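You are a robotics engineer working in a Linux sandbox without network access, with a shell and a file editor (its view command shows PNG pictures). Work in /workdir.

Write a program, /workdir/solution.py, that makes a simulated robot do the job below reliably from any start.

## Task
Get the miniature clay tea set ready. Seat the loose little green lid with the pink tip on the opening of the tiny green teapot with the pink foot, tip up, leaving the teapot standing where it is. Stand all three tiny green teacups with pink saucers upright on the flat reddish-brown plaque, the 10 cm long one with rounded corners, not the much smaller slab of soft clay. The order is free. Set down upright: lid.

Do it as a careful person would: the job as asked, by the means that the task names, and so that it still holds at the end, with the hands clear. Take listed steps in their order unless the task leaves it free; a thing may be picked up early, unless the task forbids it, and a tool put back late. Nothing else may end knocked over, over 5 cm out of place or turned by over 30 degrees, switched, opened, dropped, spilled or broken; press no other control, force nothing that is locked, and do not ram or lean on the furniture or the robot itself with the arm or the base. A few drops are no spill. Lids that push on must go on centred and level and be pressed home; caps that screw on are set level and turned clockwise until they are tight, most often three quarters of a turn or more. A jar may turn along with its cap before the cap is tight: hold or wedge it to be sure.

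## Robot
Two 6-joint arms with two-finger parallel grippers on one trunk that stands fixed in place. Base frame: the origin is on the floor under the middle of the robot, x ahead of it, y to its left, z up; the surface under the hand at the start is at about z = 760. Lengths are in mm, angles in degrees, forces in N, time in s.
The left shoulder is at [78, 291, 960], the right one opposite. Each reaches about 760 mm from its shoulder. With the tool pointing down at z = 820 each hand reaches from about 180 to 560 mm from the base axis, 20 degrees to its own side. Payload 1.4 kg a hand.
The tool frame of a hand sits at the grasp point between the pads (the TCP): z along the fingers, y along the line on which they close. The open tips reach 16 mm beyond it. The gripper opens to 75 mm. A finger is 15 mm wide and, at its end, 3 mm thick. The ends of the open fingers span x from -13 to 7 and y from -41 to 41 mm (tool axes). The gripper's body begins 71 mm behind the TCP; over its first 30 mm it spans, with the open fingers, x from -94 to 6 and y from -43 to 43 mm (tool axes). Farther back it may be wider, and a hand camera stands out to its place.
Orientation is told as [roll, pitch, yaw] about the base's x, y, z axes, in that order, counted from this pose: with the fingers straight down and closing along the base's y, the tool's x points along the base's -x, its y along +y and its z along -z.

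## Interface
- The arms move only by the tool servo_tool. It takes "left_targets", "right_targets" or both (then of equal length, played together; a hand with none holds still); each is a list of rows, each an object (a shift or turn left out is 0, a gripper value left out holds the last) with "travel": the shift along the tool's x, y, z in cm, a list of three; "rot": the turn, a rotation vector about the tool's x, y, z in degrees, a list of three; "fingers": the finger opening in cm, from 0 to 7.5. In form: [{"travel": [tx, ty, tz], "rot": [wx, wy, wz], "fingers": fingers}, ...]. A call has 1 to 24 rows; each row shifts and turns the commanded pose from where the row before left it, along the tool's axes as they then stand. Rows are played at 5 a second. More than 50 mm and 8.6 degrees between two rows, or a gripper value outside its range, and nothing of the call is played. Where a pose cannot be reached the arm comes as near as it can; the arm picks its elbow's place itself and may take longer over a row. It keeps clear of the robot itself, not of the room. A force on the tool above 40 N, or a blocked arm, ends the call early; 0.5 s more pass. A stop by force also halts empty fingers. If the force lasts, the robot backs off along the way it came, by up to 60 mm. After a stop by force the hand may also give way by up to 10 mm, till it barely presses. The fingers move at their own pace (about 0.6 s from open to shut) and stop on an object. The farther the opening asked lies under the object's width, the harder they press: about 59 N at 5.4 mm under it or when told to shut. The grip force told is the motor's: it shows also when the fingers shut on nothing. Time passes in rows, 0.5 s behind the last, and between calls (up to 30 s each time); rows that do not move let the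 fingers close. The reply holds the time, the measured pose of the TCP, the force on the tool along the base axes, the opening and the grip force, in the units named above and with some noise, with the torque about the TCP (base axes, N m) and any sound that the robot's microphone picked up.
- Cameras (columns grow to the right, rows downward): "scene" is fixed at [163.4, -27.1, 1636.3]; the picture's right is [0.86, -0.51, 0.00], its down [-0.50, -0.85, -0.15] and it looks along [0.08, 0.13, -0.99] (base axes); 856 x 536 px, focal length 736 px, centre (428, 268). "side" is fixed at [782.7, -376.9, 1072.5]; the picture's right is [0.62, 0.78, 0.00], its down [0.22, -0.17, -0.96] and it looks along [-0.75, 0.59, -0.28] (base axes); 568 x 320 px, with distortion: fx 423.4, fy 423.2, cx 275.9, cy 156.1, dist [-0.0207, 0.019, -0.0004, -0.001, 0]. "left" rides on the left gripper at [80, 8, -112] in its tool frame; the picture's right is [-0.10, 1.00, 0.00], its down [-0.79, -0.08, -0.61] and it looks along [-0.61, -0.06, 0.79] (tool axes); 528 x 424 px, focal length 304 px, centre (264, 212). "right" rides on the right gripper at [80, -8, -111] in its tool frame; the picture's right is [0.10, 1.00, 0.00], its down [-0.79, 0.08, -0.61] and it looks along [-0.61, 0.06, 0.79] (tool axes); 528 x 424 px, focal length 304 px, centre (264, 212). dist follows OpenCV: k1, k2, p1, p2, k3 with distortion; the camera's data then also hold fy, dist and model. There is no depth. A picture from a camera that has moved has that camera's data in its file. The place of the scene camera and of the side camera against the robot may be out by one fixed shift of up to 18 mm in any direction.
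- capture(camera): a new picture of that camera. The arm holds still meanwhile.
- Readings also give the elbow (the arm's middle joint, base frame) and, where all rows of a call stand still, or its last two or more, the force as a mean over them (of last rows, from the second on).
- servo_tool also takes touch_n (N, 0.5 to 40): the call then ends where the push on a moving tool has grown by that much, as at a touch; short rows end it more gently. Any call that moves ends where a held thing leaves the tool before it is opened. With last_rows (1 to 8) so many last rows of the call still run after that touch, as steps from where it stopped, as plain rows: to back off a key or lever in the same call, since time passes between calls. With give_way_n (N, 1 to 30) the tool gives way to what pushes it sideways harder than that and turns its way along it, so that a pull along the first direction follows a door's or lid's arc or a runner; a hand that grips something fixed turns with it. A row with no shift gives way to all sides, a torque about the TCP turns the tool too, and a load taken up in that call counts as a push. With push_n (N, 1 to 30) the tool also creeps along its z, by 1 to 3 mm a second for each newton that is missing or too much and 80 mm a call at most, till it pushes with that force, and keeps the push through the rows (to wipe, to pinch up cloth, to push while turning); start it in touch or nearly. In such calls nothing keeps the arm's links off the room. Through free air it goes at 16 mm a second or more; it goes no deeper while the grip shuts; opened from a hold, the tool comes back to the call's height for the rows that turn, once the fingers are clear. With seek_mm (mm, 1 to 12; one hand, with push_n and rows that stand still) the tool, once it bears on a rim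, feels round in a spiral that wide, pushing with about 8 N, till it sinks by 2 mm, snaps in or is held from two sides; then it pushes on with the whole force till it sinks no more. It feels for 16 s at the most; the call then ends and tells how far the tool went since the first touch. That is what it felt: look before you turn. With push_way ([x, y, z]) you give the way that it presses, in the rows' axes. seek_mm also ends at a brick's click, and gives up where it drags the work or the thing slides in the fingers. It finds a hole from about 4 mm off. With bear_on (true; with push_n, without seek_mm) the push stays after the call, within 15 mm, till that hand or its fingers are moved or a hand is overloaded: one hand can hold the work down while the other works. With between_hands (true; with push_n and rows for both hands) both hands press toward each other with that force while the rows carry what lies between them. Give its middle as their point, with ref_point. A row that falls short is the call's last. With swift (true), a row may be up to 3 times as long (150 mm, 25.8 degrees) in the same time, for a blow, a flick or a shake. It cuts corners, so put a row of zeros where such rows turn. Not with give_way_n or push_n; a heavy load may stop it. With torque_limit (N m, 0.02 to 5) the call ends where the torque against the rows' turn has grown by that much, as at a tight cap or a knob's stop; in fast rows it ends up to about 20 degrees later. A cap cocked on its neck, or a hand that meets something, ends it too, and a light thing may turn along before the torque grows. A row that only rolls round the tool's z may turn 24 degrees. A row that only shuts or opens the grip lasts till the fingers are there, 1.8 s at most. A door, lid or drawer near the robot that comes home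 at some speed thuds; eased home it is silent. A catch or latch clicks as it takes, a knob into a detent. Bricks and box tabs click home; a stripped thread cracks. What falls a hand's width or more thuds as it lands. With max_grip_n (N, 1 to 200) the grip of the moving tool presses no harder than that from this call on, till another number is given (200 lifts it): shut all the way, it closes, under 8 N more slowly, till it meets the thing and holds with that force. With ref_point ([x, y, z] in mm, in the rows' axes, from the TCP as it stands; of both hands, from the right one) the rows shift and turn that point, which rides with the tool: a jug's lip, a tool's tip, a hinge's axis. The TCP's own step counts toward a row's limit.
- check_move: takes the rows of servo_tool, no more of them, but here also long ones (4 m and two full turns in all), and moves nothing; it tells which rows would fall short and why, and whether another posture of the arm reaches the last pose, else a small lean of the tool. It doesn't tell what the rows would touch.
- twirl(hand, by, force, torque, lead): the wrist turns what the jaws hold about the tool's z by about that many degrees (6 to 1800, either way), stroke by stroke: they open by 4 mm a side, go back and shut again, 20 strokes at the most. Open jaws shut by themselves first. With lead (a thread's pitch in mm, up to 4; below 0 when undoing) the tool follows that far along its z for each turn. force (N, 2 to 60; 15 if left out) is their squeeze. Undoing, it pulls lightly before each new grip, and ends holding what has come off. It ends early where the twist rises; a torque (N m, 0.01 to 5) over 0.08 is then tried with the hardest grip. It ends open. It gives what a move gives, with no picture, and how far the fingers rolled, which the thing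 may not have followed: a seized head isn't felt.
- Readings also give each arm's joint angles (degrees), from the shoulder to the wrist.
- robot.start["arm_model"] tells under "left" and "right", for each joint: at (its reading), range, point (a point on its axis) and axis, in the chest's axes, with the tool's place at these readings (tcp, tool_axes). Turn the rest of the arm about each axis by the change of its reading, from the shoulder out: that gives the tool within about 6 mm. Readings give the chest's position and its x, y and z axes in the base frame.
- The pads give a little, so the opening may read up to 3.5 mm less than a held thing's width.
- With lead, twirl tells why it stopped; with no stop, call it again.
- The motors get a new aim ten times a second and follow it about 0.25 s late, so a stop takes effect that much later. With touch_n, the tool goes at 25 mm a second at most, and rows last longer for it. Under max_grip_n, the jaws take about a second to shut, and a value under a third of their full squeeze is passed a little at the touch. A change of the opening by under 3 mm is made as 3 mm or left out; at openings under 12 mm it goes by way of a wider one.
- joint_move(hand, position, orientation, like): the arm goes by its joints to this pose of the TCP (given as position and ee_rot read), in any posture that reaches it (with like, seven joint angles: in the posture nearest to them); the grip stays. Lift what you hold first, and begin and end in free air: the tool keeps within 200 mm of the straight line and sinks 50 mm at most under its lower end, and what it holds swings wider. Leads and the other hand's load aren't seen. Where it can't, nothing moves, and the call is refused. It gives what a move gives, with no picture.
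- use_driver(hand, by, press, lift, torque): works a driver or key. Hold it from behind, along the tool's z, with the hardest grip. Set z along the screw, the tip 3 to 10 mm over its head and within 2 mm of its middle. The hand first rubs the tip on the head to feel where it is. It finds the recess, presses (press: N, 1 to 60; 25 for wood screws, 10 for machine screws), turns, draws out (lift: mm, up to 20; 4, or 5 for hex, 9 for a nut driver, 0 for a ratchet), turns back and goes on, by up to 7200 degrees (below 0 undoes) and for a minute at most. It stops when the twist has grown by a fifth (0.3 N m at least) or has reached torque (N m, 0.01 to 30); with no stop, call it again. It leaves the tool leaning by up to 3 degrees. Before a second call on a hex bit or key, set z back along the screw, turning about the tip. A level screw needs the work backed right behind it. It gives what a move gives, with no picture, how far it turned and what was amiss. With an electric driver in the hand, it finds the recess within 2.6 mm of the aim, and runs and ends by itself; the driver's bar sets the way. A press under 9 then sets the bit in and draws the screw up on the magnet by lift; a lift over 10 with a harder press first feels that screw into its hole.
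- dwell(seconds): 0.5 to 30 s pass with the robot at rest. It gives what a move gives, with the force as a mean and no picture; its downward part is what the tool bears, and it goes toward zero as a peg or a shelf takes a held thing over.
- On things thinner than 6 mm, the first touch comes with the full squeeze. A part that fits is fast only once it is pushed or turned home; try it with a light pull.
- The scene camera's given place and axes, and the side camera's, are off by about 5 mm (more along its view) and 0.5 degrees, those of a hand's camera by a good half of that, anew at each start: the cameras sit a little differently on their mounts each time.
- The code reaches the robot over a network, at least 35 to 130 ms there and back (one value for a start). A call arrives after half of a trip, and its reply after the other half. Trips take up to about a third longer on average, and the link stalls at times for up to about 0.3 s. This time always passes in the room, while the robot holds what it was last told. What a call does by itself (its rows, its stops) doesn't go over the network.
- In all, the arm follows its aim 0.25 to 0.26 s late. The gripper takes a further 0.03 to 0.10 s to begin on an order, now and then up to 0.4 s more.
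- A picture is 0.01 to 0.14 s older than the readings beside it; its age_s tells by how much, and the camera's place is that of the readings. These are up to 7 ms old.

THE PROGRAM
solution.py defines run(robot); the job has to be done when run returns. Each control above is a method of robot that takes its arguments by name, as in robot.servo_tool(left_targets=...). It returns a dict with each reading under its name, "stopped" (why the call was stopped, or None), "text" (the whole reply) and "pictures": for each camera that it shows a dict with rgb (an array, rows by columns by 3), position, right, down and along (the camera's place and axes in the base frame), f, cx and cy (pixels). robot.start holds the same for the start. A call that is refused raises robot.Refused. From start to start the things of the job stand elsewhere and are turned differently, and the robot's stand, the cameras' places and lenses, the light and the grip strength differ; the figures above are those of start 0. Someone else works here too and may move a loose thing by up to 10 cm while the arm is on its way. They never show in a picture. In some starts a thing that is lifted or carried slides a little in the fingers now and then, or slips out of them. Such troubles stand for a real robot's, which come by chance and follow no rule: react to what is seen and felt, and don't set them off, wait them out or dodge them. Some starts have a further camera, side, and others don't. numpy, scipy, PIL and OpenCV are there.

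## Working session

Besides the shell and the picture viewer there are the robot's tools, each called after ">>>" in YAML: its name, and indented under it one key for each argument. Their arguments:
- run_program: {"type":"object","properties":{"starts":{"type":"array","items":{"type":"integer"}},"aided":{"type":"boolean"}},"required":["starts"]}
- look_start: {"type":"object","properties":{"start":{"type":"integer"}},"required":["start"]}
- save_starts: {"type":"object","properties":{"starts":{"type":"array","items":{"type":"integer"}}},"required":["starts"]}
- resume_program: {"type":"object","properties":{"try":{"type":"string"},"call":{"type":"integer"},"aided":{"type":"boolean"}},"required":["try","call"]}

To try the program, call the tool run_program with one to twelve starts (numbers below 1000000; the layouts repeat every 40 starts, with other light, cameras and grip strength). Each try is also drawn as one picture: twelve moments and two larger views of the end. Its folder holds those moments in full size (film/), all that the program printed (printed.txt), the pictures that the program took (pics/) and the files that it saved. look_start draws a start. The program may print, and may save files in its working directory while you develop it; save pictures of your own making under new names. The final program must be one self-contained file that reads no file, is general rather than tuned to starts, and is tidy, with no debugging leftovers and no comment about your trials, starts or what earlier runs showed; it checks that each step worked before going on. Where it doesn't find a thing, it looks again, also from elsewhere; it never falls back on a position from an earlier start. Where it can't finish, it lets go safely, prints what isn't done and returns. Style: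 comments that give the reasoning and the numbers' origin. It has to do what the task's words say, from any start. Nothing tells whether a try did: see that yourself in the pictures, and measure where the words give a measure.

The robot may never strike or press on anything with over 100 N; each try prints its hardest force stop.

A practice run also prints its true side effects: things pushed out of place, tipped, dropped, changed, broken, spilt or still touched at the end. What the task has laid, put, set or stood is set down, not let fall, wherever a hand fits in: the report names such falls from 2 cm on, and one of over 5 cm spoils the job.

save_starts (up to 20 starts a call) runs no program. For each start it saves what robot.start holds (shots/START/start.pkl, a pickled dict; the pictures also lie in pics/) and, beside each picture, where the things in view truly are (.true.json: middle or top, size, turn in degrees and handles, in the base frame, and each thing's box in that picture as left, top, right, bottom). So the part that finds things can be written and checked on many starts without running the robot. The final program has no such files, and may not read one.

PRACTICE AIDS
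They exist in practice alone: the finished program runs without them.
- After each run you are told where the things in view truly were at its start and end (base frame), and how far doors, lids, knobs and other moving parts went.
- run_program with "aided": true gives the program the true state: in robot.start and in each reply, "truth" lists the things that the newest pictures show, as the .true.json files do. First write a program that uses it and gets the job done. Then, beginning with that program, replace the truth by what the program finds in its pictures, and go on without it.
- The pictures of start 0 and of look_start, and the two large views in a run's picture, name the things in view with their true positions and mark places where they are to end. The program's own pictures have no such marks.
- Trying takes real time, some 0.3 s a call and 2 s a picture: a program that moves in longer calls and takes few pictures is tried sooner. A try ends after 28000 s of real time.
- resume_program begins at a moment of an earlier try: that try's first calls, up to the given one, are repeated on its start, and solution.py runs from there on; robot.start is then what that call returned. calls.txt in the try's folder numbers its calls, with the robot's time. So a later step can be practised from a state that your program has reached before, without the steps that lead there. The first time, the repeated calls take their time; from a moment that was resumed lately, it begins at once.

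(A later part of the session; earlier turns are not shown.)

View /workdir/v/a.png

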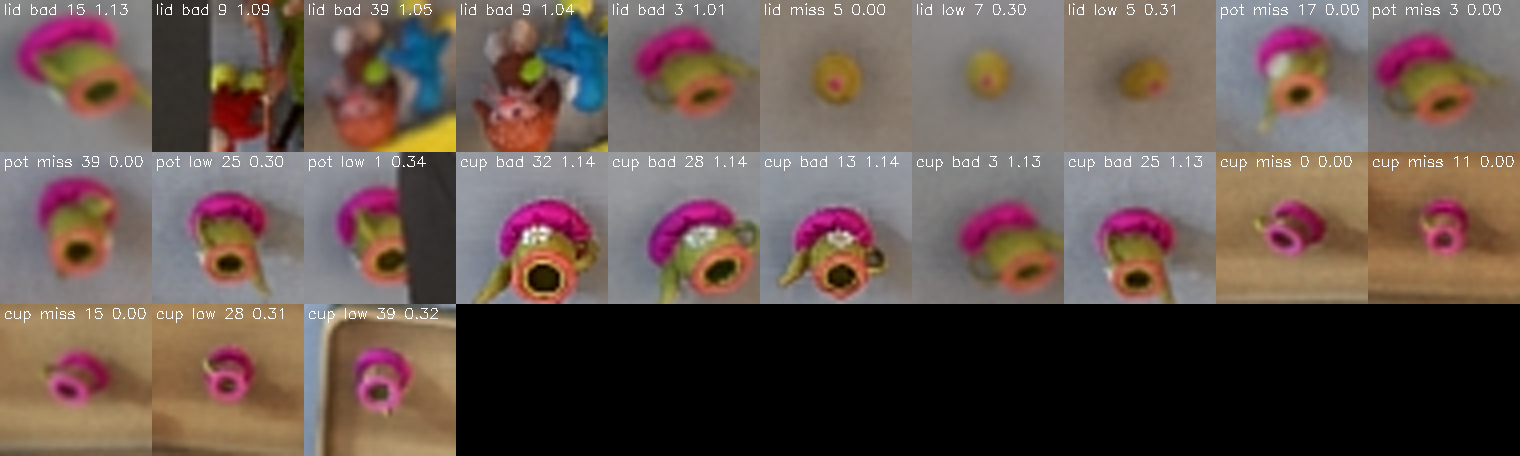

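```bash
cd /workdir && ls && wc -l src/* && cat src/10_vision.py
```

```text
an1.py
an10.py
an11.py
an12.py
an13.py
an14.py
an15.py
an16.py
an17.py
an18.py
an19.py
an2.py
an20.py
an21.py
an22.py
an23.py
an24.py
an25.py
an3.py
an4.py
an5.py
an6.py
an7.py
base.py
core.py
dv.py
last.sh
mont.py
pics
runs
shots
solution.py
src
start0
tr.py
v
vis0.py
  128 src/10_vision.py
  153 src/20_fit.py
   30 src/30_find.py
  148 src/40_arm.py
   20 src/dev_close.py
   45 src/dev_cups.py
   86 src/dev_exp.py
   20 src/dev_probe.py
  630 total
import numpy as np
import cv2
from scipy.optimize import least_squares
from scipy.spatial.transform import Rotation

UP = np.array([0.0, 0.0, 1.0])
DOWN_POSE = np.diag([-1.0, 1.0, -1.0])


def turn(degrees):
    """Rotation matrix of a rotation vector in degrees."""
    return Rotation.from_rotvec(np.radians(degrees)).as_matrix()


def turn_of(matrix):
    return np.degrees(Rotation.from_matrix(matrix).as_rotvec())


def tool_axes(roll, pitch, yaw):
    return Rotation.from_euler('xyz', [roll, pitch, yaw], degrees=True).as_matrix() @ DOWN_POSE


def unit(v):
    return v / np.linalg.norm(v, axis=-1, keepdims=True)


def bead(radius, height, half_width, half_height):
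    """Profile (r, z) of a rounded rim that reaches out to radius at height."""
    t = np.radians(np.arange(-90, 91, 15))
    return np.c_[radius - half_width * (1 - np.cos(t)), height + half_height * np.sin(t)]


def lathe(profile, n=48):
    """Surface points of a profile (r, z) turned about the z axis."""
    t = np.arange(n) * 2 * np.pi / n
    return np.array([(r * np.cos(a), r * np.sin(a), z) for r, z in profile for a in t])


def sample(image, uv):
    uv = np.asarray(uv, np.float32) - 0.5
    return cv2.remap(image, uv[..., 0], uv[..., 1], cv2.INTER_CUBIC, borderMode=cv2.BORDER_REPLICATE)


COLOURS = {
    'dark': lambda r, g, b: -(r + g + b) / 3,
    'olive': lambda r, g, b: g - b,
    'pink': lambda r, g, b: (r + b) / 2 - g,
    'not pink': lambda r, g, b: g - (r + b) / 2,
    'coral': lambda r, g, b: r - g - np.maximum(b - g, 0),
    'red': lambda r, g, b: r - (g + b) / 2,
    'is pink': lambda r, g, b: ((np.minimum(r, 2 * b) - g) / (np.maximum(r, b) + 15)).clip(0, 1),
    'is olive': lambda r, g, b: ((g - b - np.maximum(r - g, 0)) / (np.maximum(r, g) + 15)).clip(0, 1),
    'tip': lambda r, g, b: ((r - g + np.minimum(b - g, 0) / 2) / (r + 15)).clip(0, 1),
    'is red': lambda r, g, b: ((r - g - abs(g - b)) / (r + 15)).clip(0, 1),
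}


class View:
    def __init__(self, picture, position=None, axes=None):
        rgb = np.asarray(picture['rgb'], np.float32)
        some = rgb[::4, ::4].reshape(-1, 3)
        top = some.max(1)
        greyness = some.min(1) / (top + 1) * (top >= 0.9 * np.median(top))
        self.rgb = rgb * 150 / np.median(some[greyness >= min(0.68, np.percentile(greyness, 90))], axis=0)
        self.f = picture['f']
        self.centre = np.array([picture['cx'], picture['cy']], float)
        self.position = np.array(picture['position'], float) if position is None else position
        self.axes = np.array([picture[k] for k in ('right', 'down', 'along')], float) if axes is None else axes
        self.hidden = np.zeros(self.rgb.shape[:2], np.uint8)
        self._channels = {}

    def project(self, points):
        v = (np.asarray(points) - self.position) @ self.axes.T
        return self.centre + self.f * v[..., :2] / v[..., 2:]

    def ray(self, uv):
        v = (np.asarray(uv, float) - self.centre) / self.f
        return unit(np.concatenate([v, np.ones(v.shape[:-1] + (1,))], -1) @ self.axes)

    def at_height(self, uv, z):
        d = self.ray(uv)
        return self.position + d * (z - self.position[2]) / d[..., 2:]

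    def scale(self, point):
        return self.f / ((point - self.position) @ self.axes[2])

    def channel(self, name):
        if name not in self._channels:
            r, g, b = np.moveaxis(cv2.GaussianBlur(self.rgb, (0, 0), 0.5), 2, 0)
            self._channels[name] = np.ascontiguousarray(COLOURS[name](r, g, b))
        return self._channels[name]

    def from_above(self, image, centre, half):
        """The image laid on the level plane through centre: 1 px a mm, x along the columns."""
        corners = np.array([(0, 0), (1, 0), (1, 1), (0, 1)]) * 20.0
        uv = self.project(centre + np.c_[corners, np.zeros(4)]) - 0.5
        warp = cv2.getPerspectiveTransform(np.float32(corners + half), np.float32(uv))
        return cv2.warpPerspective(image, warp, (2 * half + 1,) * 2, flags=cv2.INTER_LINEAR | cv2.WARP_INVERSE_MAP)

    def cover(self, points, grow=2, mask=None):
        mask = self.hidden.copy() if mask is None else mask
        hull = cv2.convexHull(np.round((self.project(points) - 0.5) * 8).astype(np.int32))
        cv2.fillConvexPoly(mask, hull, 1, shift=3)
        cv2.polylines(mask, [hull], True, 1, 2 * grow, shift=3)
        return mask


def is_clear(mask, uv):
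    x, y = np.floor(uv).astype(int).T
    inside = (x > 2) & (y > 2) & (x < mask.shape[1] - 3) & (y < mask.shape[0] - 3)
    return inside & (mask[np.where(inside, y, 0), np.where(inside, x, 0)] == 0)


def find_edges(image, uv, normals, reach):
    s = np.arange(-reach - 2, reach + 2.01, 0.25)
    values = sample(image, uv[:, None] + normals[:, None] * s[None, :, None])
    fall, s = values[:, :-4] - values[:, 4:], s[2:-2]
    best = (fall * (abs(s) <= reach)).argmax(1)
    strength = fall[np.arange(len(uv)), best]
    weight = np.maximum(fall - 0.5 * strength[:, None], 0) * (abs(s - s[best][:, None]) < 2)
    shift = (weight * s).sum(1) / np.maximum(weight.sum(1), 1e-6)
    return uv + normals * shift[:, None], strength


def outline(view, points, n=48):
    t = (np.arange(n) + 0.5) * 2 * np.pi / n
    normals = np.c_[np.cos(t), np.sin(t)]
    return (view.project(points) @ normals.T).argmax(0), normals
```

```bash
cd /workdir && cat src/20_fit.py src/30_find.py
```

```text
def rounded_slab(length, width, corner, profile):
    """Points [perimeter, profile, 3] of a rounded rectangle; profile holds (outward, z) pairs."""
    a, b = length / 2 - corner, width / 2 - corner
    path = []
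    for k, (sx, sy) in enumerate(((1, 1), (-1, 1), (-1, -1), (1, -1))):
        for t in np.radians(k * 90 + np.array([11, 34, 56, 79])):
            path.append((sx * a, sy * b, np.cos(t), np.sin(t)))
        normal = ((0, 1), (-1, 0), (0, -1), (1, 0))[k]
        for s in np.linspace(1, -1, 10 if k % 2 else 16):
            path.append((sx * a, sy * b * s, *normal) if k % 2 else (sx * a * s, sy * b, *normal))
    return np.array([[(x + nx * (corner + r), y + ny * (corner + r), z) for r, z in profile]
                     for x, y, nx, ny in path])


LID = dict(parts=[('olive', lathe(np.r_[bead(3.4, 0.6, 0.6, 0.6), bead(5.85, 4.6, 2.8, 2.05), bead(4.45, 7.9, 2.5, 1.65)]), None)],
           anchor=4.6)
LID_TIP = 11.0
MOUTH_HEIGHT = 21.7
POT_BODY = lathe(np.r_[bead(8.2, 14.5, 4, 8), [(8.2, 21.1)]], 16)
POT = dict(parts=[('pink', lathe(bead(11.77, 3.6, 2.5, 2.5)), POT_BODY),
                  ('coral', lathe(bead(8.03, MOUTH_HEIGHT, 1.3, 1.3)), None)], anchor=MOUTH_HEIGHT)
MOUTH = dict(parts=[('dark', lathe([(4.02, MOUTH_HEIGHT)]), None)], anchor=MOUTH_HEIGHT)
PLAQUE = dict(points=rounded_slab(100, 70, 12, bead(0, 3, 1.5, 3)), channel='red')
TRAY = dict(points=rounded_slab(110, 70, 10, [(-1, 0.5), (0, 4), (0, 8), (-1, 9)]), channel='wood')


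def trace(view, shape, foot, axes, reach):
    """The outline of a turned body: its points about the foot, the edges found, their normals, and
    how many points should have been seen."""
    marks, seen = [], 0
    for k, (channel, surface, blocker) in enumerate(shape['parts']):
        if 'imprint' in shape:
            points, normals = shape['imprint'][k]
        else:
            index, normals = outline(view, foot + surface @ axes.T)
            points = surface[index] @ axes.T
        uv = view.project(foot + points)
        ok = is_clear(view.hidden if blocker is None else view.cover(foot + blocker @ axes.T), uv)
        seen += ok.sum()
        edges = uv
        if ok.any():
            edges, strength = find_edges(view.channel(channel), uv, normals, reach)
            ok &= strength > max(2.5, 0.3 * np.percentile(strength[ok], 75))
        marks.append((points[ok], edges[ok], normals[ok]))
    return marks, seen


def fit_round(view, shape, foot, axes=np.eye(3), fixed_range=False):
    """Fits a turned body's outline.  Returns its foot and the share of the outline that agrees."""
    start = foot
    along = unit(foot + axes[:, 2] * shape['anchor'] - view.position)
    stiffness = 30.0 if fixed_range else 0.03
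    for reach in (3, 2, 1.5):
        marks, seen = trace(view, shape, foot, axes, reach)
        points, edges, normals = map(np.concatenate, zip(*marks))
        if len(points) < 10:
            return start, 0.0

        def misfit(x):
            return np.r_[((view.project(x + points) - edges) * normals).sum(1), stiffness * (x - start) @ along]

        result = least_squares(misfit, foot, loss='soft_l1' if reach > 2 else 'cauchy', f_scale=0.4)
        foot = result.x
    return foot, (abs(result.fun[:-1]) < 0.7).sum() / seen


def imprint(view, shape, foot):
    """The shape with its outline as this picture shows it, lumps and all."""
    marks = []
    for points, edges, normals in trace(view, shape, foot, np.eye(3), 2)[0]:
        shift = (edges - view.project(foot + points)) @ view.axes[:2]
        marks.append((points + shift / view.scale(foot + points)[:, None], normals))
    return dict(shape, imprint=marks)


def spot(view, channel, point, reach, radius):
    """Centre (px) and strength of the best round spot of that radius within reach (mm) of a point."""
    scale, uv = view.scale(point), view.project(point)
    s = np.arange(-reach - 4 * radius, reach + 4 * radius + 0.01, 0.2)
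    grid = np.stack(np.meshgrid(s, s), -1)
    patch = sample(view.channel(channel), uv + grid * scale)
    score = cv2.GaussianBlur(patch, (0, 0), 3 * radius) - cv2.GaussianBlur(patch, (0, 0), 7 * radius)
    score[np.linalg.norm(grid, axis=2) > reach] = 0
    best = grid.reshape(-1, 2)[score.argmax()]
    weight = np.maximum(score - 0.6 * score.max(), 1e-9) * (np.linalg.norm(grid - best, axis=2) < 1.5 * radius)
    return uv + scale * (grid * weight[..., None]).sum((0, 1)) / weight.sum(), score.max()


def fit_slab(view, shape, centre, yaw, tilt_weight=0.3):
    """Fits a rounded slab.  Returns centre, yaw, the turn that tilts it, and the share that agrees."""
    def axes(x):
        return turn([x[4], x[5], 0]) @ turn([0, 0, x[3]])

    x = np.r_[centre, yaw, 0, 0]
    count = len(shape['points'])
    for reach in (8, 5, 3, 2):
        uv = view.project(x[:3] + shape['points'] @ axes(x).T)
        middle = uv.mean(1)
        tangent = np.roll(middle, -1, 0) - np.roll(middle, 1, 0)
        normals = unit(np.c_[-tangent[:, 1], tangent[:, 0]])
        index = (uv * normals[:, None]).sum(2).argmax(1)
        points, uv = shape['points'][np.arange(count), index], uv[np.arange(count), index]
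        found, strength = find_edges(view.channel(shape['channel']), uv, normals, reach)
        ok = is_clear(view.hidden, uv) & (strength > 2)
        if ok.sum() < 20:
            return centre, yaw, np.eye(3), 0.0

        def misfit(y):
            error = ((view.project(y[:3] + points @ axes(y).T) - found) * normals).sum(1)
            return np.r_[error[ok], 0.02 * (y[:3] - centre), tilt_weight * y[4:]]

        result = least_squares(misfit, x, loss='soft_l1' if reach > 3 else 'cauchy', f_scale=0.5)
        x = result.x
    return x[:3], x[3], turn([x[4], x[5], 0]), (abs(result.fun[:-5]) < 0.8).sum() / count


def finger_outline(width):
    points, tangents, signs = [], [], []
    edges = (((6.5, 2.7, 16), (6.5, 5.5, 0), 0.15, 1, 8, 1), ((6.5, 0, 16), (6.5, 2.7, 16), 0.35, 0.65, 3, 1),
             ((6.5, 0, 16), (-4.2, 0, 16), 0.3, 0.85, 4, -1), ((-4.2, 0, 16), (-13.3, 0, 6), 0.15, 1, 5, -1))
    for side in (1, -1):
        for a, b, first, last, n, outward in edges:
            a, b = [(np.array(v) + [0, width / 2, 0]) * [1, side, 1] for v in (a, b)]
            points += [a + s * (b - a) for s in np.linspace(first, last, n)]
            tangents += [unit(b - a)] * n
            signs += [side * outward] * n
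    return np.array(points), np.array(tangents), np.array(signs)


def fit_mount(picture, axes, told, width):
    """Place of the hand's camera in the tool frame, from the outline of the open fingertips."""
    view = View(picture, told, axes)
    points, tangents, signs = finger_outline(width)
    uv = view.project(points)
    t = view.project(points + tangents) - uv
    normals = unit(np.c_[t[:, 1], -t[:, 0]]) * signs[:, None]
    dark = view.channel('dark')
    shifts = np.mgrid[-16:17, -16:17].reshape(2, -1).T
    trial = uv + shifts[:, None]
    score = np.log((10 - sample(dark, trial + 1.5 * normals)) / (10 - sample(dark, trial - 1.5 * normals)))
    place = told - shifts[score.clip(-0.3, 0.4).sum(1).argmax()] @ axes[:2] / view.scale(points[0])
    for reach in (4, 2, 1.5):
        found, strength = find_edges(dark, view.project(points - place + told), normals, reach)

        def misfit(x):
            error = ((view.project(points - x + told) - found) * normals).sum(1)
            return np.r_[error * (strength > 4), 0.05 * (x - told)]

        result = least_squares(misfit, place, loss='soft_l1' if reach > 2 else 'cauchy', f_scale=0.25)
        place = result.x
    return place, np.mean((abs(result.fun[:-3]) < 0.5) & (strength > 4))


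CUES = {
    'lid': (('is olive', 6, 2, 4.5, 0.1, 0.4), ('tip', 11, 0, 1.5, 0.0, 0.2), ('is olive', 4, 9.5, 12, 0.3, 0.1)),
    'pot': (('is pink', 4, 9, 11, 0.1, 0.3), ('is red', 22, 5.7, 7.5, 0.1, 0.3), ('is olive', 21, 0, 4.5, 0.0, 0.2),
            ('is pink', 4, 15, 18, 0.3, 0.1)),
    'cup': (('is pink', 10, 3.5, 5, 0.2, 0.4), ('is pink', 2, 5.5, 7, 0.15, 0.35), ('is pink', 10, 0, 1.5, 0.5, 0.3),
            ('is pink', 5, 13, 15, 0.25, 0.1)),
}


def cue_maps(view, kind, centre, half):
    r = np.hypot(*np.mgrid[-19:20, -19:20])
    maps = []
    for channel, height, inner, outer, _, _ in CUES[kind]:
        ring = np.float32((r >= inner) & (r <= outer))
        above = view.from_above(view.channel(channel), centre + height * UP, half)
        maps.append(cv2.filter2D(above, -1, ring / ring.sum()))
    return np.array(maps)


def detect(view, kind, centre, half):
    """Feet of all upright things of a kind within half (mm) of centre, with scores, best first."""
    maps = cue_maps(view, kind, centre, half + 20)
    none, full = np.array([cue[4:] for cue in CUES[kind]]).T[..., None, None]
    marks = (maps - none) / (full - none)
    score = np.float32(marks.clip(0, 1).prod(0) * (1 + 0.1 * marks.mean(0)))
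    peaks = (score == cv2.dilate(score, np.ones((15, 15), np.uint8))) & (score > 0.3)
    found = [(score[j, i], centre + [i - half - 20, j - half - 20, 0], maps[:, j, i]) for j, i in np.argwhere(peaks)]
    return sorted(found, key=lambda item: -item[0])
```

```bash
cd /workdir && cat src/40_arm.py src/dev_exp.py src/dev_cups.py
```

```text
TIP = np.array([1.2, 0.0, 16.0])
FINGER_TIP = np.array([(x, y, z) for x, z, t in ((6.5, 16, 2.7), (-4.2, 16, 2.7), (6.5, -4, 6.3), (-22.5, -4, 6.3))
                       for y in (0, t)])
FINGER_ROOT = np.r_[FINGER_TIP[4:], [(6.5, 0, -71), (6.5, 38, -71), (-94, 0, -71), (-94, 38, -71)]]


def angle_about(axis, a, b):
    return np.degrees(np.arctan2(np.cross(a, b) @ axis, a @ b - (a @ axis) * (b @ axis)))


class Arm:
    def __init__(self, robot, name):
        self.robot, self.name = robot, name
        self.note(robot.start)
        self.aim, self.aim_axes = self.tcp.copy(), self.read_axes.copy()
        model = robot.start['arm_model'][name]
        used = [k for k, (low, high) in enumerate(model['range']) if high > low]
        self.at, self.limits = np.array(model['at'])[used], np.array(model['range'])[used]
        chest = np.array(robot.start['chest position'])
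        self.pivots, self.joint_axes = np.array(model['point'])[used] + chest, unit(np.array(model['axis'])[used])
        self.model_axes = np.array(model['tool_axes']).T
        self.model_wrist = self.pivots[4] + self.joint_axes[4] * ((self.pivots[5] - self.pivots[4]) @ self.joint_axes[4])
        self.wrist = self.model_axes.T @ (self.model_wrist - model['tcp'] - chest)
        picture = robot.start['pictures'][name]
        self.camera_axes = np.array([picture[k] for k in ('right', 'down', 'along')]) @ self.read_axes
        self.camera_told = self.read_axes.T @ (picture['position'] - self.tcp)
        self.camera = self.camera_told.copy()
        self.lean = np.zeros(3)

    def note(self, reply):
        self.tcp = np.array(reply[self.name + '_position'], float)
        self.read_axes = tool_axes(*reply[self.name + '_ee_rot'])
        self.width = reply[self.name + '_width']

    def heading(self, tcp, axes):
        d = tcp + axes @ self.wrist - self.pivots[0]
        return turn([0, 0, np.degrees(np.arctan2(d[1], d[0]))])

    def error(self, tcp, axes):
        return turn(self.heading(tcp, axes) @ self.lean)

    @property
    def axes(self):
        return self.error(self.tcp, self.read_axes) @ self.read_axes

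    @property
    def tip(self):
        return self.tcp + self.axes @ TIP

    def joints(self, tip, axes):
        """Joint angles for a pose, or None where the arm is too short."""
        a, p = self.joint_axes, self.pivots
        wrist = tip + axes @ (self.wrist - TIP)
        base = angle_about(a[0], self.model_wrist - p[0], wrist - p[0])
        back = turn(-base * a[0])
        wrist, axes = p[0] + back @ (wrist - p[0]), back @ axes
        pitch = angle_about(a[1], self.model_wrist - p[3], axes[:, 2])
        reach = wrist - turn(pitch * a[1]) @ (self.model_wrist - p[3]) - p[1]
        upper, fore = p[2] - p[1], p[3] - p[2]
        cosine = (reach @ reach - upper @ upper - fore @ fore) / (2 * np.linalg.norm(upper) * np.linalg.norm(fore))
        if abs(cosine) > 1:
            return None
        elbow = np.degrees(np.arccos(cosine)) - angle_about(a[1], upper, fore)
        shoulder = angle_about(a[1], upper + turn(elbow * a[1]) @ fore, reach)
        axes = turn(-pitch * a[1]) @ axes
        roll = angle_about(a[4], self.model_axes[:, 2], axes[:, 2])
        spin = angle_about(a[5], self.model_axes[:, 0], turn(-roll * a[4]) @ axes[:, 0])
        return self.at + [base, shoulder, elbow, pitch - shoulder - elbow, roll, spin]

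    def rows_to(self, aim, aim_axes, step):
        """Rows from the commanded pose to another.  The robot keeps only 0.1 mm and 0.1 degrees of a row,
        so the rows are rounded here and each makes up for the one before."""
        start, start_axes = self.aim, self.aim_axes
        spin = turn_of(start_axes.T @ aim_axes)
        count = max(1, int(np.ceil(max(np.linalg.norm(aim - start) / step, np.linalg.norm(spin) / 7))))
        rows = []
        for share in np.arange(1, count + 1) / count:
            travel = np.round(self.aim_axes.T @ (start + share * (aim - start) - self.aim) / 10, 2)
            rot = np.round(turn_of(self.aim_axes.T @ start_axes @ turn(share * spin)), 1)
            self.aim, self.aim_axes = self.aim + self.aim_axes @ travel * 10, self.aim_axes @ turn(rot)
            rows.append({'travel': travel.tolist(), 'rot': rot.tolist()})
        return rows

    def play(self, rows, **options):
        for k in range(0, len(rows), 24):
            reply = self.robot.servo_tool(**{self.name + '_targets': rows[k:k + 24]}, **options)
            self.note(reply)
            if reply['stopped']:
                self.aim, self.aim_axes = self.tcp.copy(), self.read_axes.copy()
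                break
        return reply

    def send(self, aim, aim_axes, step=25.0, fingers=None, rest=0, **options):
        rows = self.rows_to(aim, aim_axes, step) + [{} for _ in range(rest)]
        if fingers is not None:
            rows[0]['fingers'] = fingers / 10
        return self.play(rows, **options)

    def stroke(self, end, height, step=2.5):
        """Comes down to the commanded point end from that much above it, always the same way."""
        across = self.heading(self.tcp, self.read_axes)[:, 1]
        top = end + height * UP
        rows = self.rows_to(np.r_[self.aim[:2], top[2]], self.aim_axes, 40)
        for point, pace in ((top + 7 * across, 8), (top, 2.5), (end, step)):
            rows += self.rows_to(point, self.aim_axes, pace)
        return self.play(rows)

    def go(self, tip, axes, **options):
        tcp = tip - axes @ TIP
        return self.send(tcp, self.error(tcp, axes).T @ axes, **options)

    def nudge(self, shift, step=2.5, **options):
        return self.send(self.aim + shift, self.aim_axes, step=step, **options)

    def settle(self, tip, tolerance, tries=12):
        """Brings the fingertips to within tolerance (ahead, across, up) of a point, as they read."""
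        across = unit(self.axes[:, 1] * [1, 1, 0])
        frame = np.array([np.cross(across, UP), across, UP])
        boost, before = np.zeros(3), np.zeros(3)
        for _ in range(tries):
            error = frame @ (tip - self.tip)
            off = abs(error) > tolerance
            if not off.any():
                return True
            stuck = off & (error * before > 0) & (abs(error) > abs(before) - 0.3)
            boost = np.where(stuck, np.minimum(boost + 0.4, 1.2), 0)
            self.nudge((off * (0.8 * error + boost * np.sign(error))) @ frame)
            before = error * off
        return False

    def grip(self, width, force=None):
        return self.send(self.aim, self.aim_axes, fingers=width, rest=3, **({'max_grip_n': force} if force else {}))

    def look(self):
        return self.view_of(self.robot.capture(camera=self.name)['pictures'][self.name])

    def view_of(self, picture):
        read_axes = np.array([picture[k] for k in ('right', 'down', 'along')]).T @ self.camera_axes
        tcp = picture['position'] - read_axes @ self.camera_told
        axes = self.error(tcp, read_axes) @ read_axes
        view = View(picture, tcp + axes @ self.camera, self.camera_axes @ axes.T)
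        view.picture, view.tool, view.tip = picture, axes, tcp + axes @ TIP
        for side in (1, -1):
            for piece in (FINGER_TIP, FINGER_ROOT):
                view.cover(tcp + ((piece + [0, self.width / 2, 0]) * [1, side, 1]) @ axes.T, mask=view.hidden)
        return view

import pickle
np.set_printoptions(precision=2,suppress=True,linewidth=200)
LOG=[];TR=[];N=[0]
def find(T,name): return [t for t in T if t['name']==name and 'centre' in t]
def seed(v,foot,kind):
    hz=21 if kind=='pot' else 5;X=foot+[0,0,hz]
    u=v.project(X);k=v.scale(X);n=int(9*k);y,x=np.mgrid[-n:n+1,-n:n+1];rr=np.hypot(x,y/.85)/k
    ker=np.exp(-((rr-6.6)/1.2)**2) if kind=='pot' else (rr<6)*1.
    m=cv2.filter2D(v.channel('coral' if kind=='pot' else 'olive'),-1,(ker-ker.mean()).astype('f4'))
    Y,Xx=np.mgrid[:424,:528];m[np.hypot(Xx-u[0],Y-u[1])>30]=-1e9
    j,i=np.unravel_index(m.argmax(),m.shape);return v.at_height([i+.5,j+.5],X[2])-[0,0,hz]
def look(A,tag):
    r=A.robot.capture(camera=A.name);v=A.view_of(r['pictures'][A.name]);v.truth=r.get('truth',[])
    LOG.append(dict(tag=tag,picture=v.picture,position=v.position,axes=v.axes,tool=v.tool,tip=v.tip,hidden=v.hidden,width=A.width,truth=v.truth));return v
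def tr(v,name='clay teapot lid'):
    t=find(v.truth,name);return (t[0]['centre'],t[0]['tilt'],t[0]['foot_top_z']) if t else None
def calibrate(A,pl):
    for k,(d,t) in enumerate((([30,0,110],0),([30,0,70],0))):
        A.go(pl+d,tool_axes(0,-t,0),rest=1);v=look(A,'plaque')
        A.camera,q=fit_mount(v.picture,A.camera_axes,A.camera_told,A.width);v=A.view_of(v.picture)
        m=(v.channel('red')>55).astype('uint8');c=max(cv2.findContours(m,0,1)[0],key=cv2.contourArea)[:,0]+.5
        (x,y),(a,b),an=cv2.minAreaRect(v.at_height(c,764)[:,:2].astype('f4'))
        c,yaw,T,s=fit_slab(v,PLAQUE,np.array([x,y,760]),an+(90 if a<b else 0),.05)
        A.lean-=A.heading(A.tcp,A.read_axes).T@turn_of(T)
    print('lean',A.lean,s)
def settle(A,*a,**k):
    n=N[0];ok=A.settle(*a,**k);return ok,N[0]-n
def level(v,foot,h,z):return v.at_height(v.project(foot+[0,0,h]),z+h)-[0,0,h]
def pick_lid(A,lid,axes,rise):
    A.go(lid+[0,0,60],axes,fingers=24);A.go(lid+[0,0,40],axes,step=5);v=look(A,'lid');foot=seed(v,lid,'lid')
    for h in (22,12,-6):
        foot,q=fit_round(v,LID,foot)
        A.nudge(foot+[0,0,h]-A.tip);v=look(A,'lid')
    for k in range(4):
        z=A.tip[2];A.nudge([0,0,-3])
        if z-A.tip[2]<.5:break
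    v=look(A,'touch');foot,q=fit_round(v,LID,foot);print('touch',k,round(q,2),'tip-foot',v.tip-foot,'lag',A.tcp-A.aim)
    low=min((v.tool@(p*[1,s,1]+[0,s*A.width/2,0]-TIP))[2] for p in FINGER_TIP for s in (1,-1))
    table=v.tip[2]+low;foot=level(v,foot,4.5,table)
    print('low',round(low,2),'by touch tip-foot',v.tip-foot)
    A.send(A.tcp+[0,0,rise+4],A.aim_axes)
    for k in range(5):
        s=settle(A,foot+[0,0,rise],[1.5,.35,.7]);v=look(A,'before');foot,q=fit_round(v,LID,foot,fixed_range=True);foot=level(v,foot,4.5,table)
        d=(v.tip-foot);print('before',s,d,round(d@v.tool[:,1],2),round(q,2))
        if abs(d@v.tool[:,1])<.5 and abs(d[2]-rise)<.9 and np.hypot(*d[:2])<2.2:break
    X=foot+UP*LID_TIP;u0=spot(v,'pink',X,2.5,1.5)[0]-v.project(X)
    r=A.grip(0,20);v=look(A,'closed');print('closed',A.width,r[A.name+'_grip_force'],tr(v),v.tip-foot,'tip0',u0)
    foot=v.at_height(spot(v,'pink',X,3,1.5)[0]-u0,X[2])-UP*LID_TIP
    held=v.tool.T@(foot-v.tip);own=v.tool.T
    A.nudge([0,0,40],step=8);v=look(A,'held');X=v.tip+v.tool@(held+own[:,2]*LID_TIP)
    print('held',held,spot(v,'pink',X,3,1.5)[0]-v.project(X)-u0,tr(v),A.width)
    return held,own
def pot_view(A,held,own,tag):
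    v=look(A,tag);v.lid=v.tip+v.tool@held;v.cover(v.lid+LID['parts'][0][1]@(v.tool@own).T,mask=v.hidden);return v
def run(robot):
    send=robot.servo_tool
    def counted(**k):
        N[0]+=1;r=send(**k);TR.append((len(LOG),A.aim.copy(),np.array(r['left_position']),r['left_ee_rot'],r['left_joint angles'],r['left_wrist_force']));return r
    robot.servo_tool=counted
    T=robot.start['truth'];g=lambda n:np.r_[find(T,n)[0]['centre'][:2],760.]
    A=Arm(robot,'left');calibrate(A,g('clay base plaque'));lid,pot=g('clay teapot lid'),g('clay teapot')
    axes=tool_axes(0,-8,-10);M=UP*MOUTH_HEIGHT
    held,own=pick_lid(A,lid,axes,RISE)
    A.go(pot+[0,0,60],axes,step=15);A.go(pot+[0,0,50],axes,step=3);v=pot_view(A,held,own,'pot');pot=seed(v,pot,'pot')
    pot,q=fit_round(v,POT,pot);settle(A,pot+M+[0,0,14]-A.axes@held,[1,1,2]);v=pot_view(A,held,own,'ref')
    pot,q=fit_round(v,POT,pot);p2,q2=fit_round(v,MOUTH,pot,fixed_range=True);print('mouth',p2-pot,q,q2,v.lid-p2-M);pot=p2;shape=imprint(v,POT,pot)
    rng=np.random.default_rng(0);lip=None;off=A.aim-A.tcp;off[2]=-10
    end=pot+M-A.axes@(held+TIP)+off
    for k in range(NTRY):
        A.stroke(end,24)
        v=pot_view(A,held,own,'contact');p,q=fit_round(v,shape,pot,fixed_range=True)
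        if lip is None:lip=v.lid[2]
        p=level(v,p,MOUTH_HEIGHT,lip-MOUTH_HEIGHT);d=v.lid-p-M;LOG[-1].update(lid=v.lid,pot=p,own=own,shape=shape)
        X=v.lid+v.tool@own[:,2]*LID_TIP;u,st=spot(v,'pink',X,2.5,1.5)
        print(k,'aim',end[:2],'d',d,round(q,2),'pot',p[:2],'tip',u-v.project(X),tr(v)[1:],'lag',round(A.tcp[2]-A.aim[2],1))
        if k<3 or k%3==0 and d[2]>-1.5:end[:2]-=(.5 if k else .7)*d[:2]
        if k:end[:2]+=(p-pot)[:2]*(d[2]>-1.5)*.5
        pot=p
        if d[2]<-1.5 and k>NTRY-8:break
    A.nudge([0,0,4])
    A.grip(20);v=look(A,'open');print(tr(v),tr(v,'clay teapot'))
    A.nudge([0,0,30],step=5);v=look(A,'end');print(tr(v),tr(v,'clay teapot'))
    pickle.dump(LOG,open('log.pkl','wb'));pickle.dump(TR,open('tr.pkl','wb'))
RISE=6.8
NTRY=24

import pickle
np.set_printoptions(precision=2,suppress=True,linewidth=200)
LOG=[];TR=[];N=[0]
def find(T,name): return [t for t in T if t['name']==name and 'centre' in t]
def seed(v,foot,kind):
    hz=21 if kind=='pot' else 5;X=foot+[0,0,hz]
    u=v.project(X);k=v.scale(X);n=int(9*k);y,x=np.mgrid[-n:n+1,-n:n+1];rr=np.hypot(x,y/.85)/k
    ker=np.exp(-((rr-6.6)/1.2)**2) if kind=='pot' else (rr<6)*1.
    m=cv2.filter2D(v.channel('coral' if kind=='pot' else 'olive'),-1,(ker-ker.mean()).astype('f4'))
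    Y,Xx=np.mgrid[:424,:528];m[np.hypot(Xx-u[0],Y-u[1])>30]=-1e9
    j,i=np.unravel_index(m.argmax(),m.shape);return v.at_height([i+.5,j+.5],X[2])-[0,0,hz]
def look(A,tag):
    r=A.robot.capture(camera=A.name);v=A.view_of(r['pictures'][A.name]);v.truth=r.get('truth',[])
    LOG.append(dict(tag=tag,picture=v.picture,position=v.position,axes=v.axes,tool=v.tool,tip=v.tip,hidden=v.hidden,width=A.width,truth=v.truth));return v
def tr(v,name='clay teapot lid'):
    t=find(v.truth,name);return (t[0]['centre'],t[0]['tilt'],t[0]['foot_top_z']) if t else None
def calibrate(A,pl):
    for k,(d,t) in enumerate((([30,0,110],0),([30,0,70],0))):
        A.go(pl+d,tool_axes(0,-t,0),rest=1);v=look(A,'plaque')
        A.camera,q=fit_mount(v.picture,A.camera_axes,A.camera_told,A.width);v=A.view_of(v.picture)
        m=(v.channel('red')>55).astype('uint8');c=max(cv2.findContours(m,0,1)[0],key=cv2.contourArea)[:,0]+.5
        (x,y),(a,b),an=cv2.minAreaRect(v.at_height(c,764)[:,:2].astype('f4'))
        c,yaw,T,s=fit_slab(v,PLAQUE,np.array([x,y,760]),an+(90 if a<b else 0),.05)
        A.lean-=A.heading(A.tcp,A.read_axes).T@turn_of(T)
    print('lean',A.lean,s)
def settle(A,*a,**k):
    n=N[0];ok=A.settle(*a,**k);return ok,N[0]-n
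def level(v,foot,h,z):return v.at_height(v.project(foot+[0,0,h]),z+h)-[0,0,h]

def run(robot):
    T=robot.start['truth'];L,R=Arm(robot,'left'),Arm(robot,'right')
    def park(A):A.go(np.array([330,(1 if A is L else -1)*360,960.]),tool_axes(0,0,0))
    park(R)
    for A,y in((L,200),(R,-70)):
        for x in (280,400,500):
            A.go(np.array([x,y,910.]),tool_axes(0,0 if x<450 else -5,0),rest=1);v=look(A,'survey');T=T+v.truth
        calibrate(A,np.r_[find(T,'clay base plaque')[0]['centre'][:2],760.])
        if A is L:A.go(A.tip+[0,0,60],A.axes);park(L)
    cups=sorted({tuple(t['centre'][:2]+t['foot_top_z'][:1]) for t in find(T,'clay teacup with pressed-on saucer')})
    for c,yaw in zip(cups,(0,25,45)):
        for h in (55,35,20):
            R.go(np.array(c)+[0,0,h],tool_axes(0,-12,yaw),fingers=30,step=12,rest=1);look(R,'cup');LOG[-1]['cup']=c
        R.nudge([0,0,40],step=20)
    pickle.dump(LOG,open('log.pkl','wb'))
```

```bash
cd /workdir && cat dv.py tr.py mont.py an25.py an17.py; ls shots | head -50; ls runs
```

```text
from core import *
import pickle,glob
from mont import montage
np.set_printoptions(precision=2,suppress=True,linewidth=200)
def vw(d):
    v=View(d['picture'],d['position'],d['axes']);v.hidden=d['hidden'].copy();v.tool=d['tool'];v.tip=d['tip'];v.d=d;return v
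def crop(v,X,half=24,z=8,pts=(),gain=1.0):
    u=np.round(v.project(X)).astype(int);im=np.pad(v.rgb,((300,300),(300,300),(0,0)))
    c=im[u[1]-half+300:u[1]+half+300,u[0]-half+300:u[0]+half+300]
    c=cv2.resize(np.clip(c*gain,0,255).astype('uint8')[...,::-1],None,fx=z,fy=z,interpolation=cv2.INTER_CUBIC)
    for P,col in pts:
        for p in P:cv2.circle(c,tuple(np.round((p-u+half)*z-.5).astype(int).tolist()),1,col,-1)
    return c
def sil(v,shape,foot,axes=np.eye(3)):
    out=[]
    for part in shape['parts']:
        s=foot+part[1]@axes.T;i,n=outline(v,s);out+=list(v.project(s[i]))
    return out
def start_views(s):
    from tr import truth
    st=pickle.load(open(f'shots/{s}/start.pkl','rb'));import json
    for cam in ('left','right','scene'):
        v=View(st['pictures'][cam]);v.things=json.load(open(glob.glob(f'shots/{s}/pics/*{cam}.true.json')[0]))['things'];v.cam=cam;v.start=st;yield v
import json,glob,pickle
def truth(s):
    out={}
    for f in sorted(glob.glob(f'shots/{s}/pics/*.true.json')):
        for t in json.load(open(f))['things']:
            if 'centre' in t:
                out[(t['name'],tuple(t['centre']))]=t
    return list(out.values())
if __name__=='__main__':
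    names={}
    for s in range(40):
        T=truth(s)
        d=pickle.load(open(f'shots/{s}/start.pkl','rb'))
        print('==',s,list(d['pictures']),d['left_position'],d['right_position'],d['chest position'], d['chest axes'][0])
        for t in T:
            names.setdefault(t['name'],[]).append(s)
            if any(k in t['name'] for k in ('teapot','teacup','plaque','tray','slab')):
                print('   ',t['name'][:20],t['centre'],t['size'],t['yaw'],t['tilt'],t['foot_top_z'])
    for k,v in names.items(): print(k,len(v))
import sys,cv2,numpy as np
def montage(ims,cols,out,labels=None):
    h=max(i.shape[0] for i in ims); w=max(i.shape[1] for i in ims)
    rows=(len(ims)+cols-1)//cols
    M=np.zeros((rows*h,cols*w,3),np.uint8)
    for k,i in enumerate(ims):
        i=i.copy()
        if labels: cv2.putText(i,str(labels[k]),(3,14),0,0.5,(255,255,255),1)
        M[k//cols*h:k//cols*h+i.shape[0],k%cols*w:k%cols*w+i.shape[1]]=i
    cv2.imwrite(out,M)
from dv import *
import sys,time
from tr import truth
NAMES={'lid':'clay teapot lid','pot':'clay teapot','cup':'clay teacup with pressed-on saucer'}
class R:pass
good={k:[] for k in NAMES};bad={k:[] for k in NAMES};miss={k:[] for k in NAMES}
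for s in [int(f.split('/')[1]) for f in sorted(glob.glob('shots/*/start.pkl'))]:
    for v in start_views(s):
        if v.cam=='scene':continue
        r=R();r.start=v.start;A=Arm(r,v.cam);w=A.view_of(v.start['pictures'][v.cam]);hid=cv2.dilate(w.hidden,np.ones((35,35),'uint8'))
        c=v.at_height(np.array([264.,150]),760)
        for k,n in NAMES.items():
            F=detect(v,k,c,260);B=[t['box'] for t in v.things if t['name']==n and 'box' in t];hit=set()
            for sc,p,m in F:
                u=v.project(p+[0,0,6]);j=[i for i,b in enumerate(B) if b[0]-2<u[0]<b[2]+2 and b[1]-2<u[1]<b[3]+2]
                if v.scale(p)<.75:continue
                if j:hit.add(j[0]);good[k].append((sc,m,s,v,p))
                else:bad[k].append((sc,m,s,v,p))
            for i,b in enumerate(B):
                u=np.array([b[0]+b[2],b[1]+b[3]])/2;p=v.at_height(u,766)
                if i not in hit and 12<u[0]<516 and 12<u[1]<300 and not hid[int(u[1]),int(u[0])] and v.scale(p)>.76 and abs(p-c)[:2].max()<260:miss[k].append((0,0,s,v,p-[0,0,6]))
ims=[];lab=[]
for k in NAMES:
    g=np.array([np.r_[x[0],x[1]] for x in good[k]]);print(k,len(g),'miss',len(miss[k]),'bad',len(bad[k]));print(np.percentile(g,[0,5,50,95,100],axis=0))
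    bad[k].sort(key=lambda x:-x[0]);good[k].sort(key=lambda x:x[0])
    for x in bad[k][:5]:print('  bad',round(x[0],2),x[1],x[2])
    for tag,l in(('bad',bad[k][:5]),('miss',miss[k][:3]),('low',good[k][:2])):
        for x in l:ims.append(crop(x[3],x[4]+[0,0,6],19,4));lab.append(f'{k} {tag} {x[2]} {x[0]:.2f}')
montage(ims,10,'v/a.png',lab)
from dv import *
import sys
L=pickle.load(open(glob.glob(f'runs/{sys.argv[1]}*/log.pkl')[0],'rb'))
ims=[];lab=[]
for i in eval(sys.argv[2]):
    d=L[i];v=vw(d);ims.append(crop(v,v.tip+[0,0,-3],22,6,gain=1.6));lab.append(f"{i} {d['tag']}")
montage(ims[:24],6,'v/a.png',lab)
0
1
10
11
12
13
14
15
16
17
18
19
2
20
21
22
23
24
25
26
27
28
29
3
30
31
32
33
34
35
36
37
38
39
4
5
6
7
8
9
003_start1
004_start12
005_start3
006_start16
006_start3
006_start7
007_start17
008_start17
009_start17
010_start17
011_start17
012_start17
013_start17
014_start0
014_start25
```

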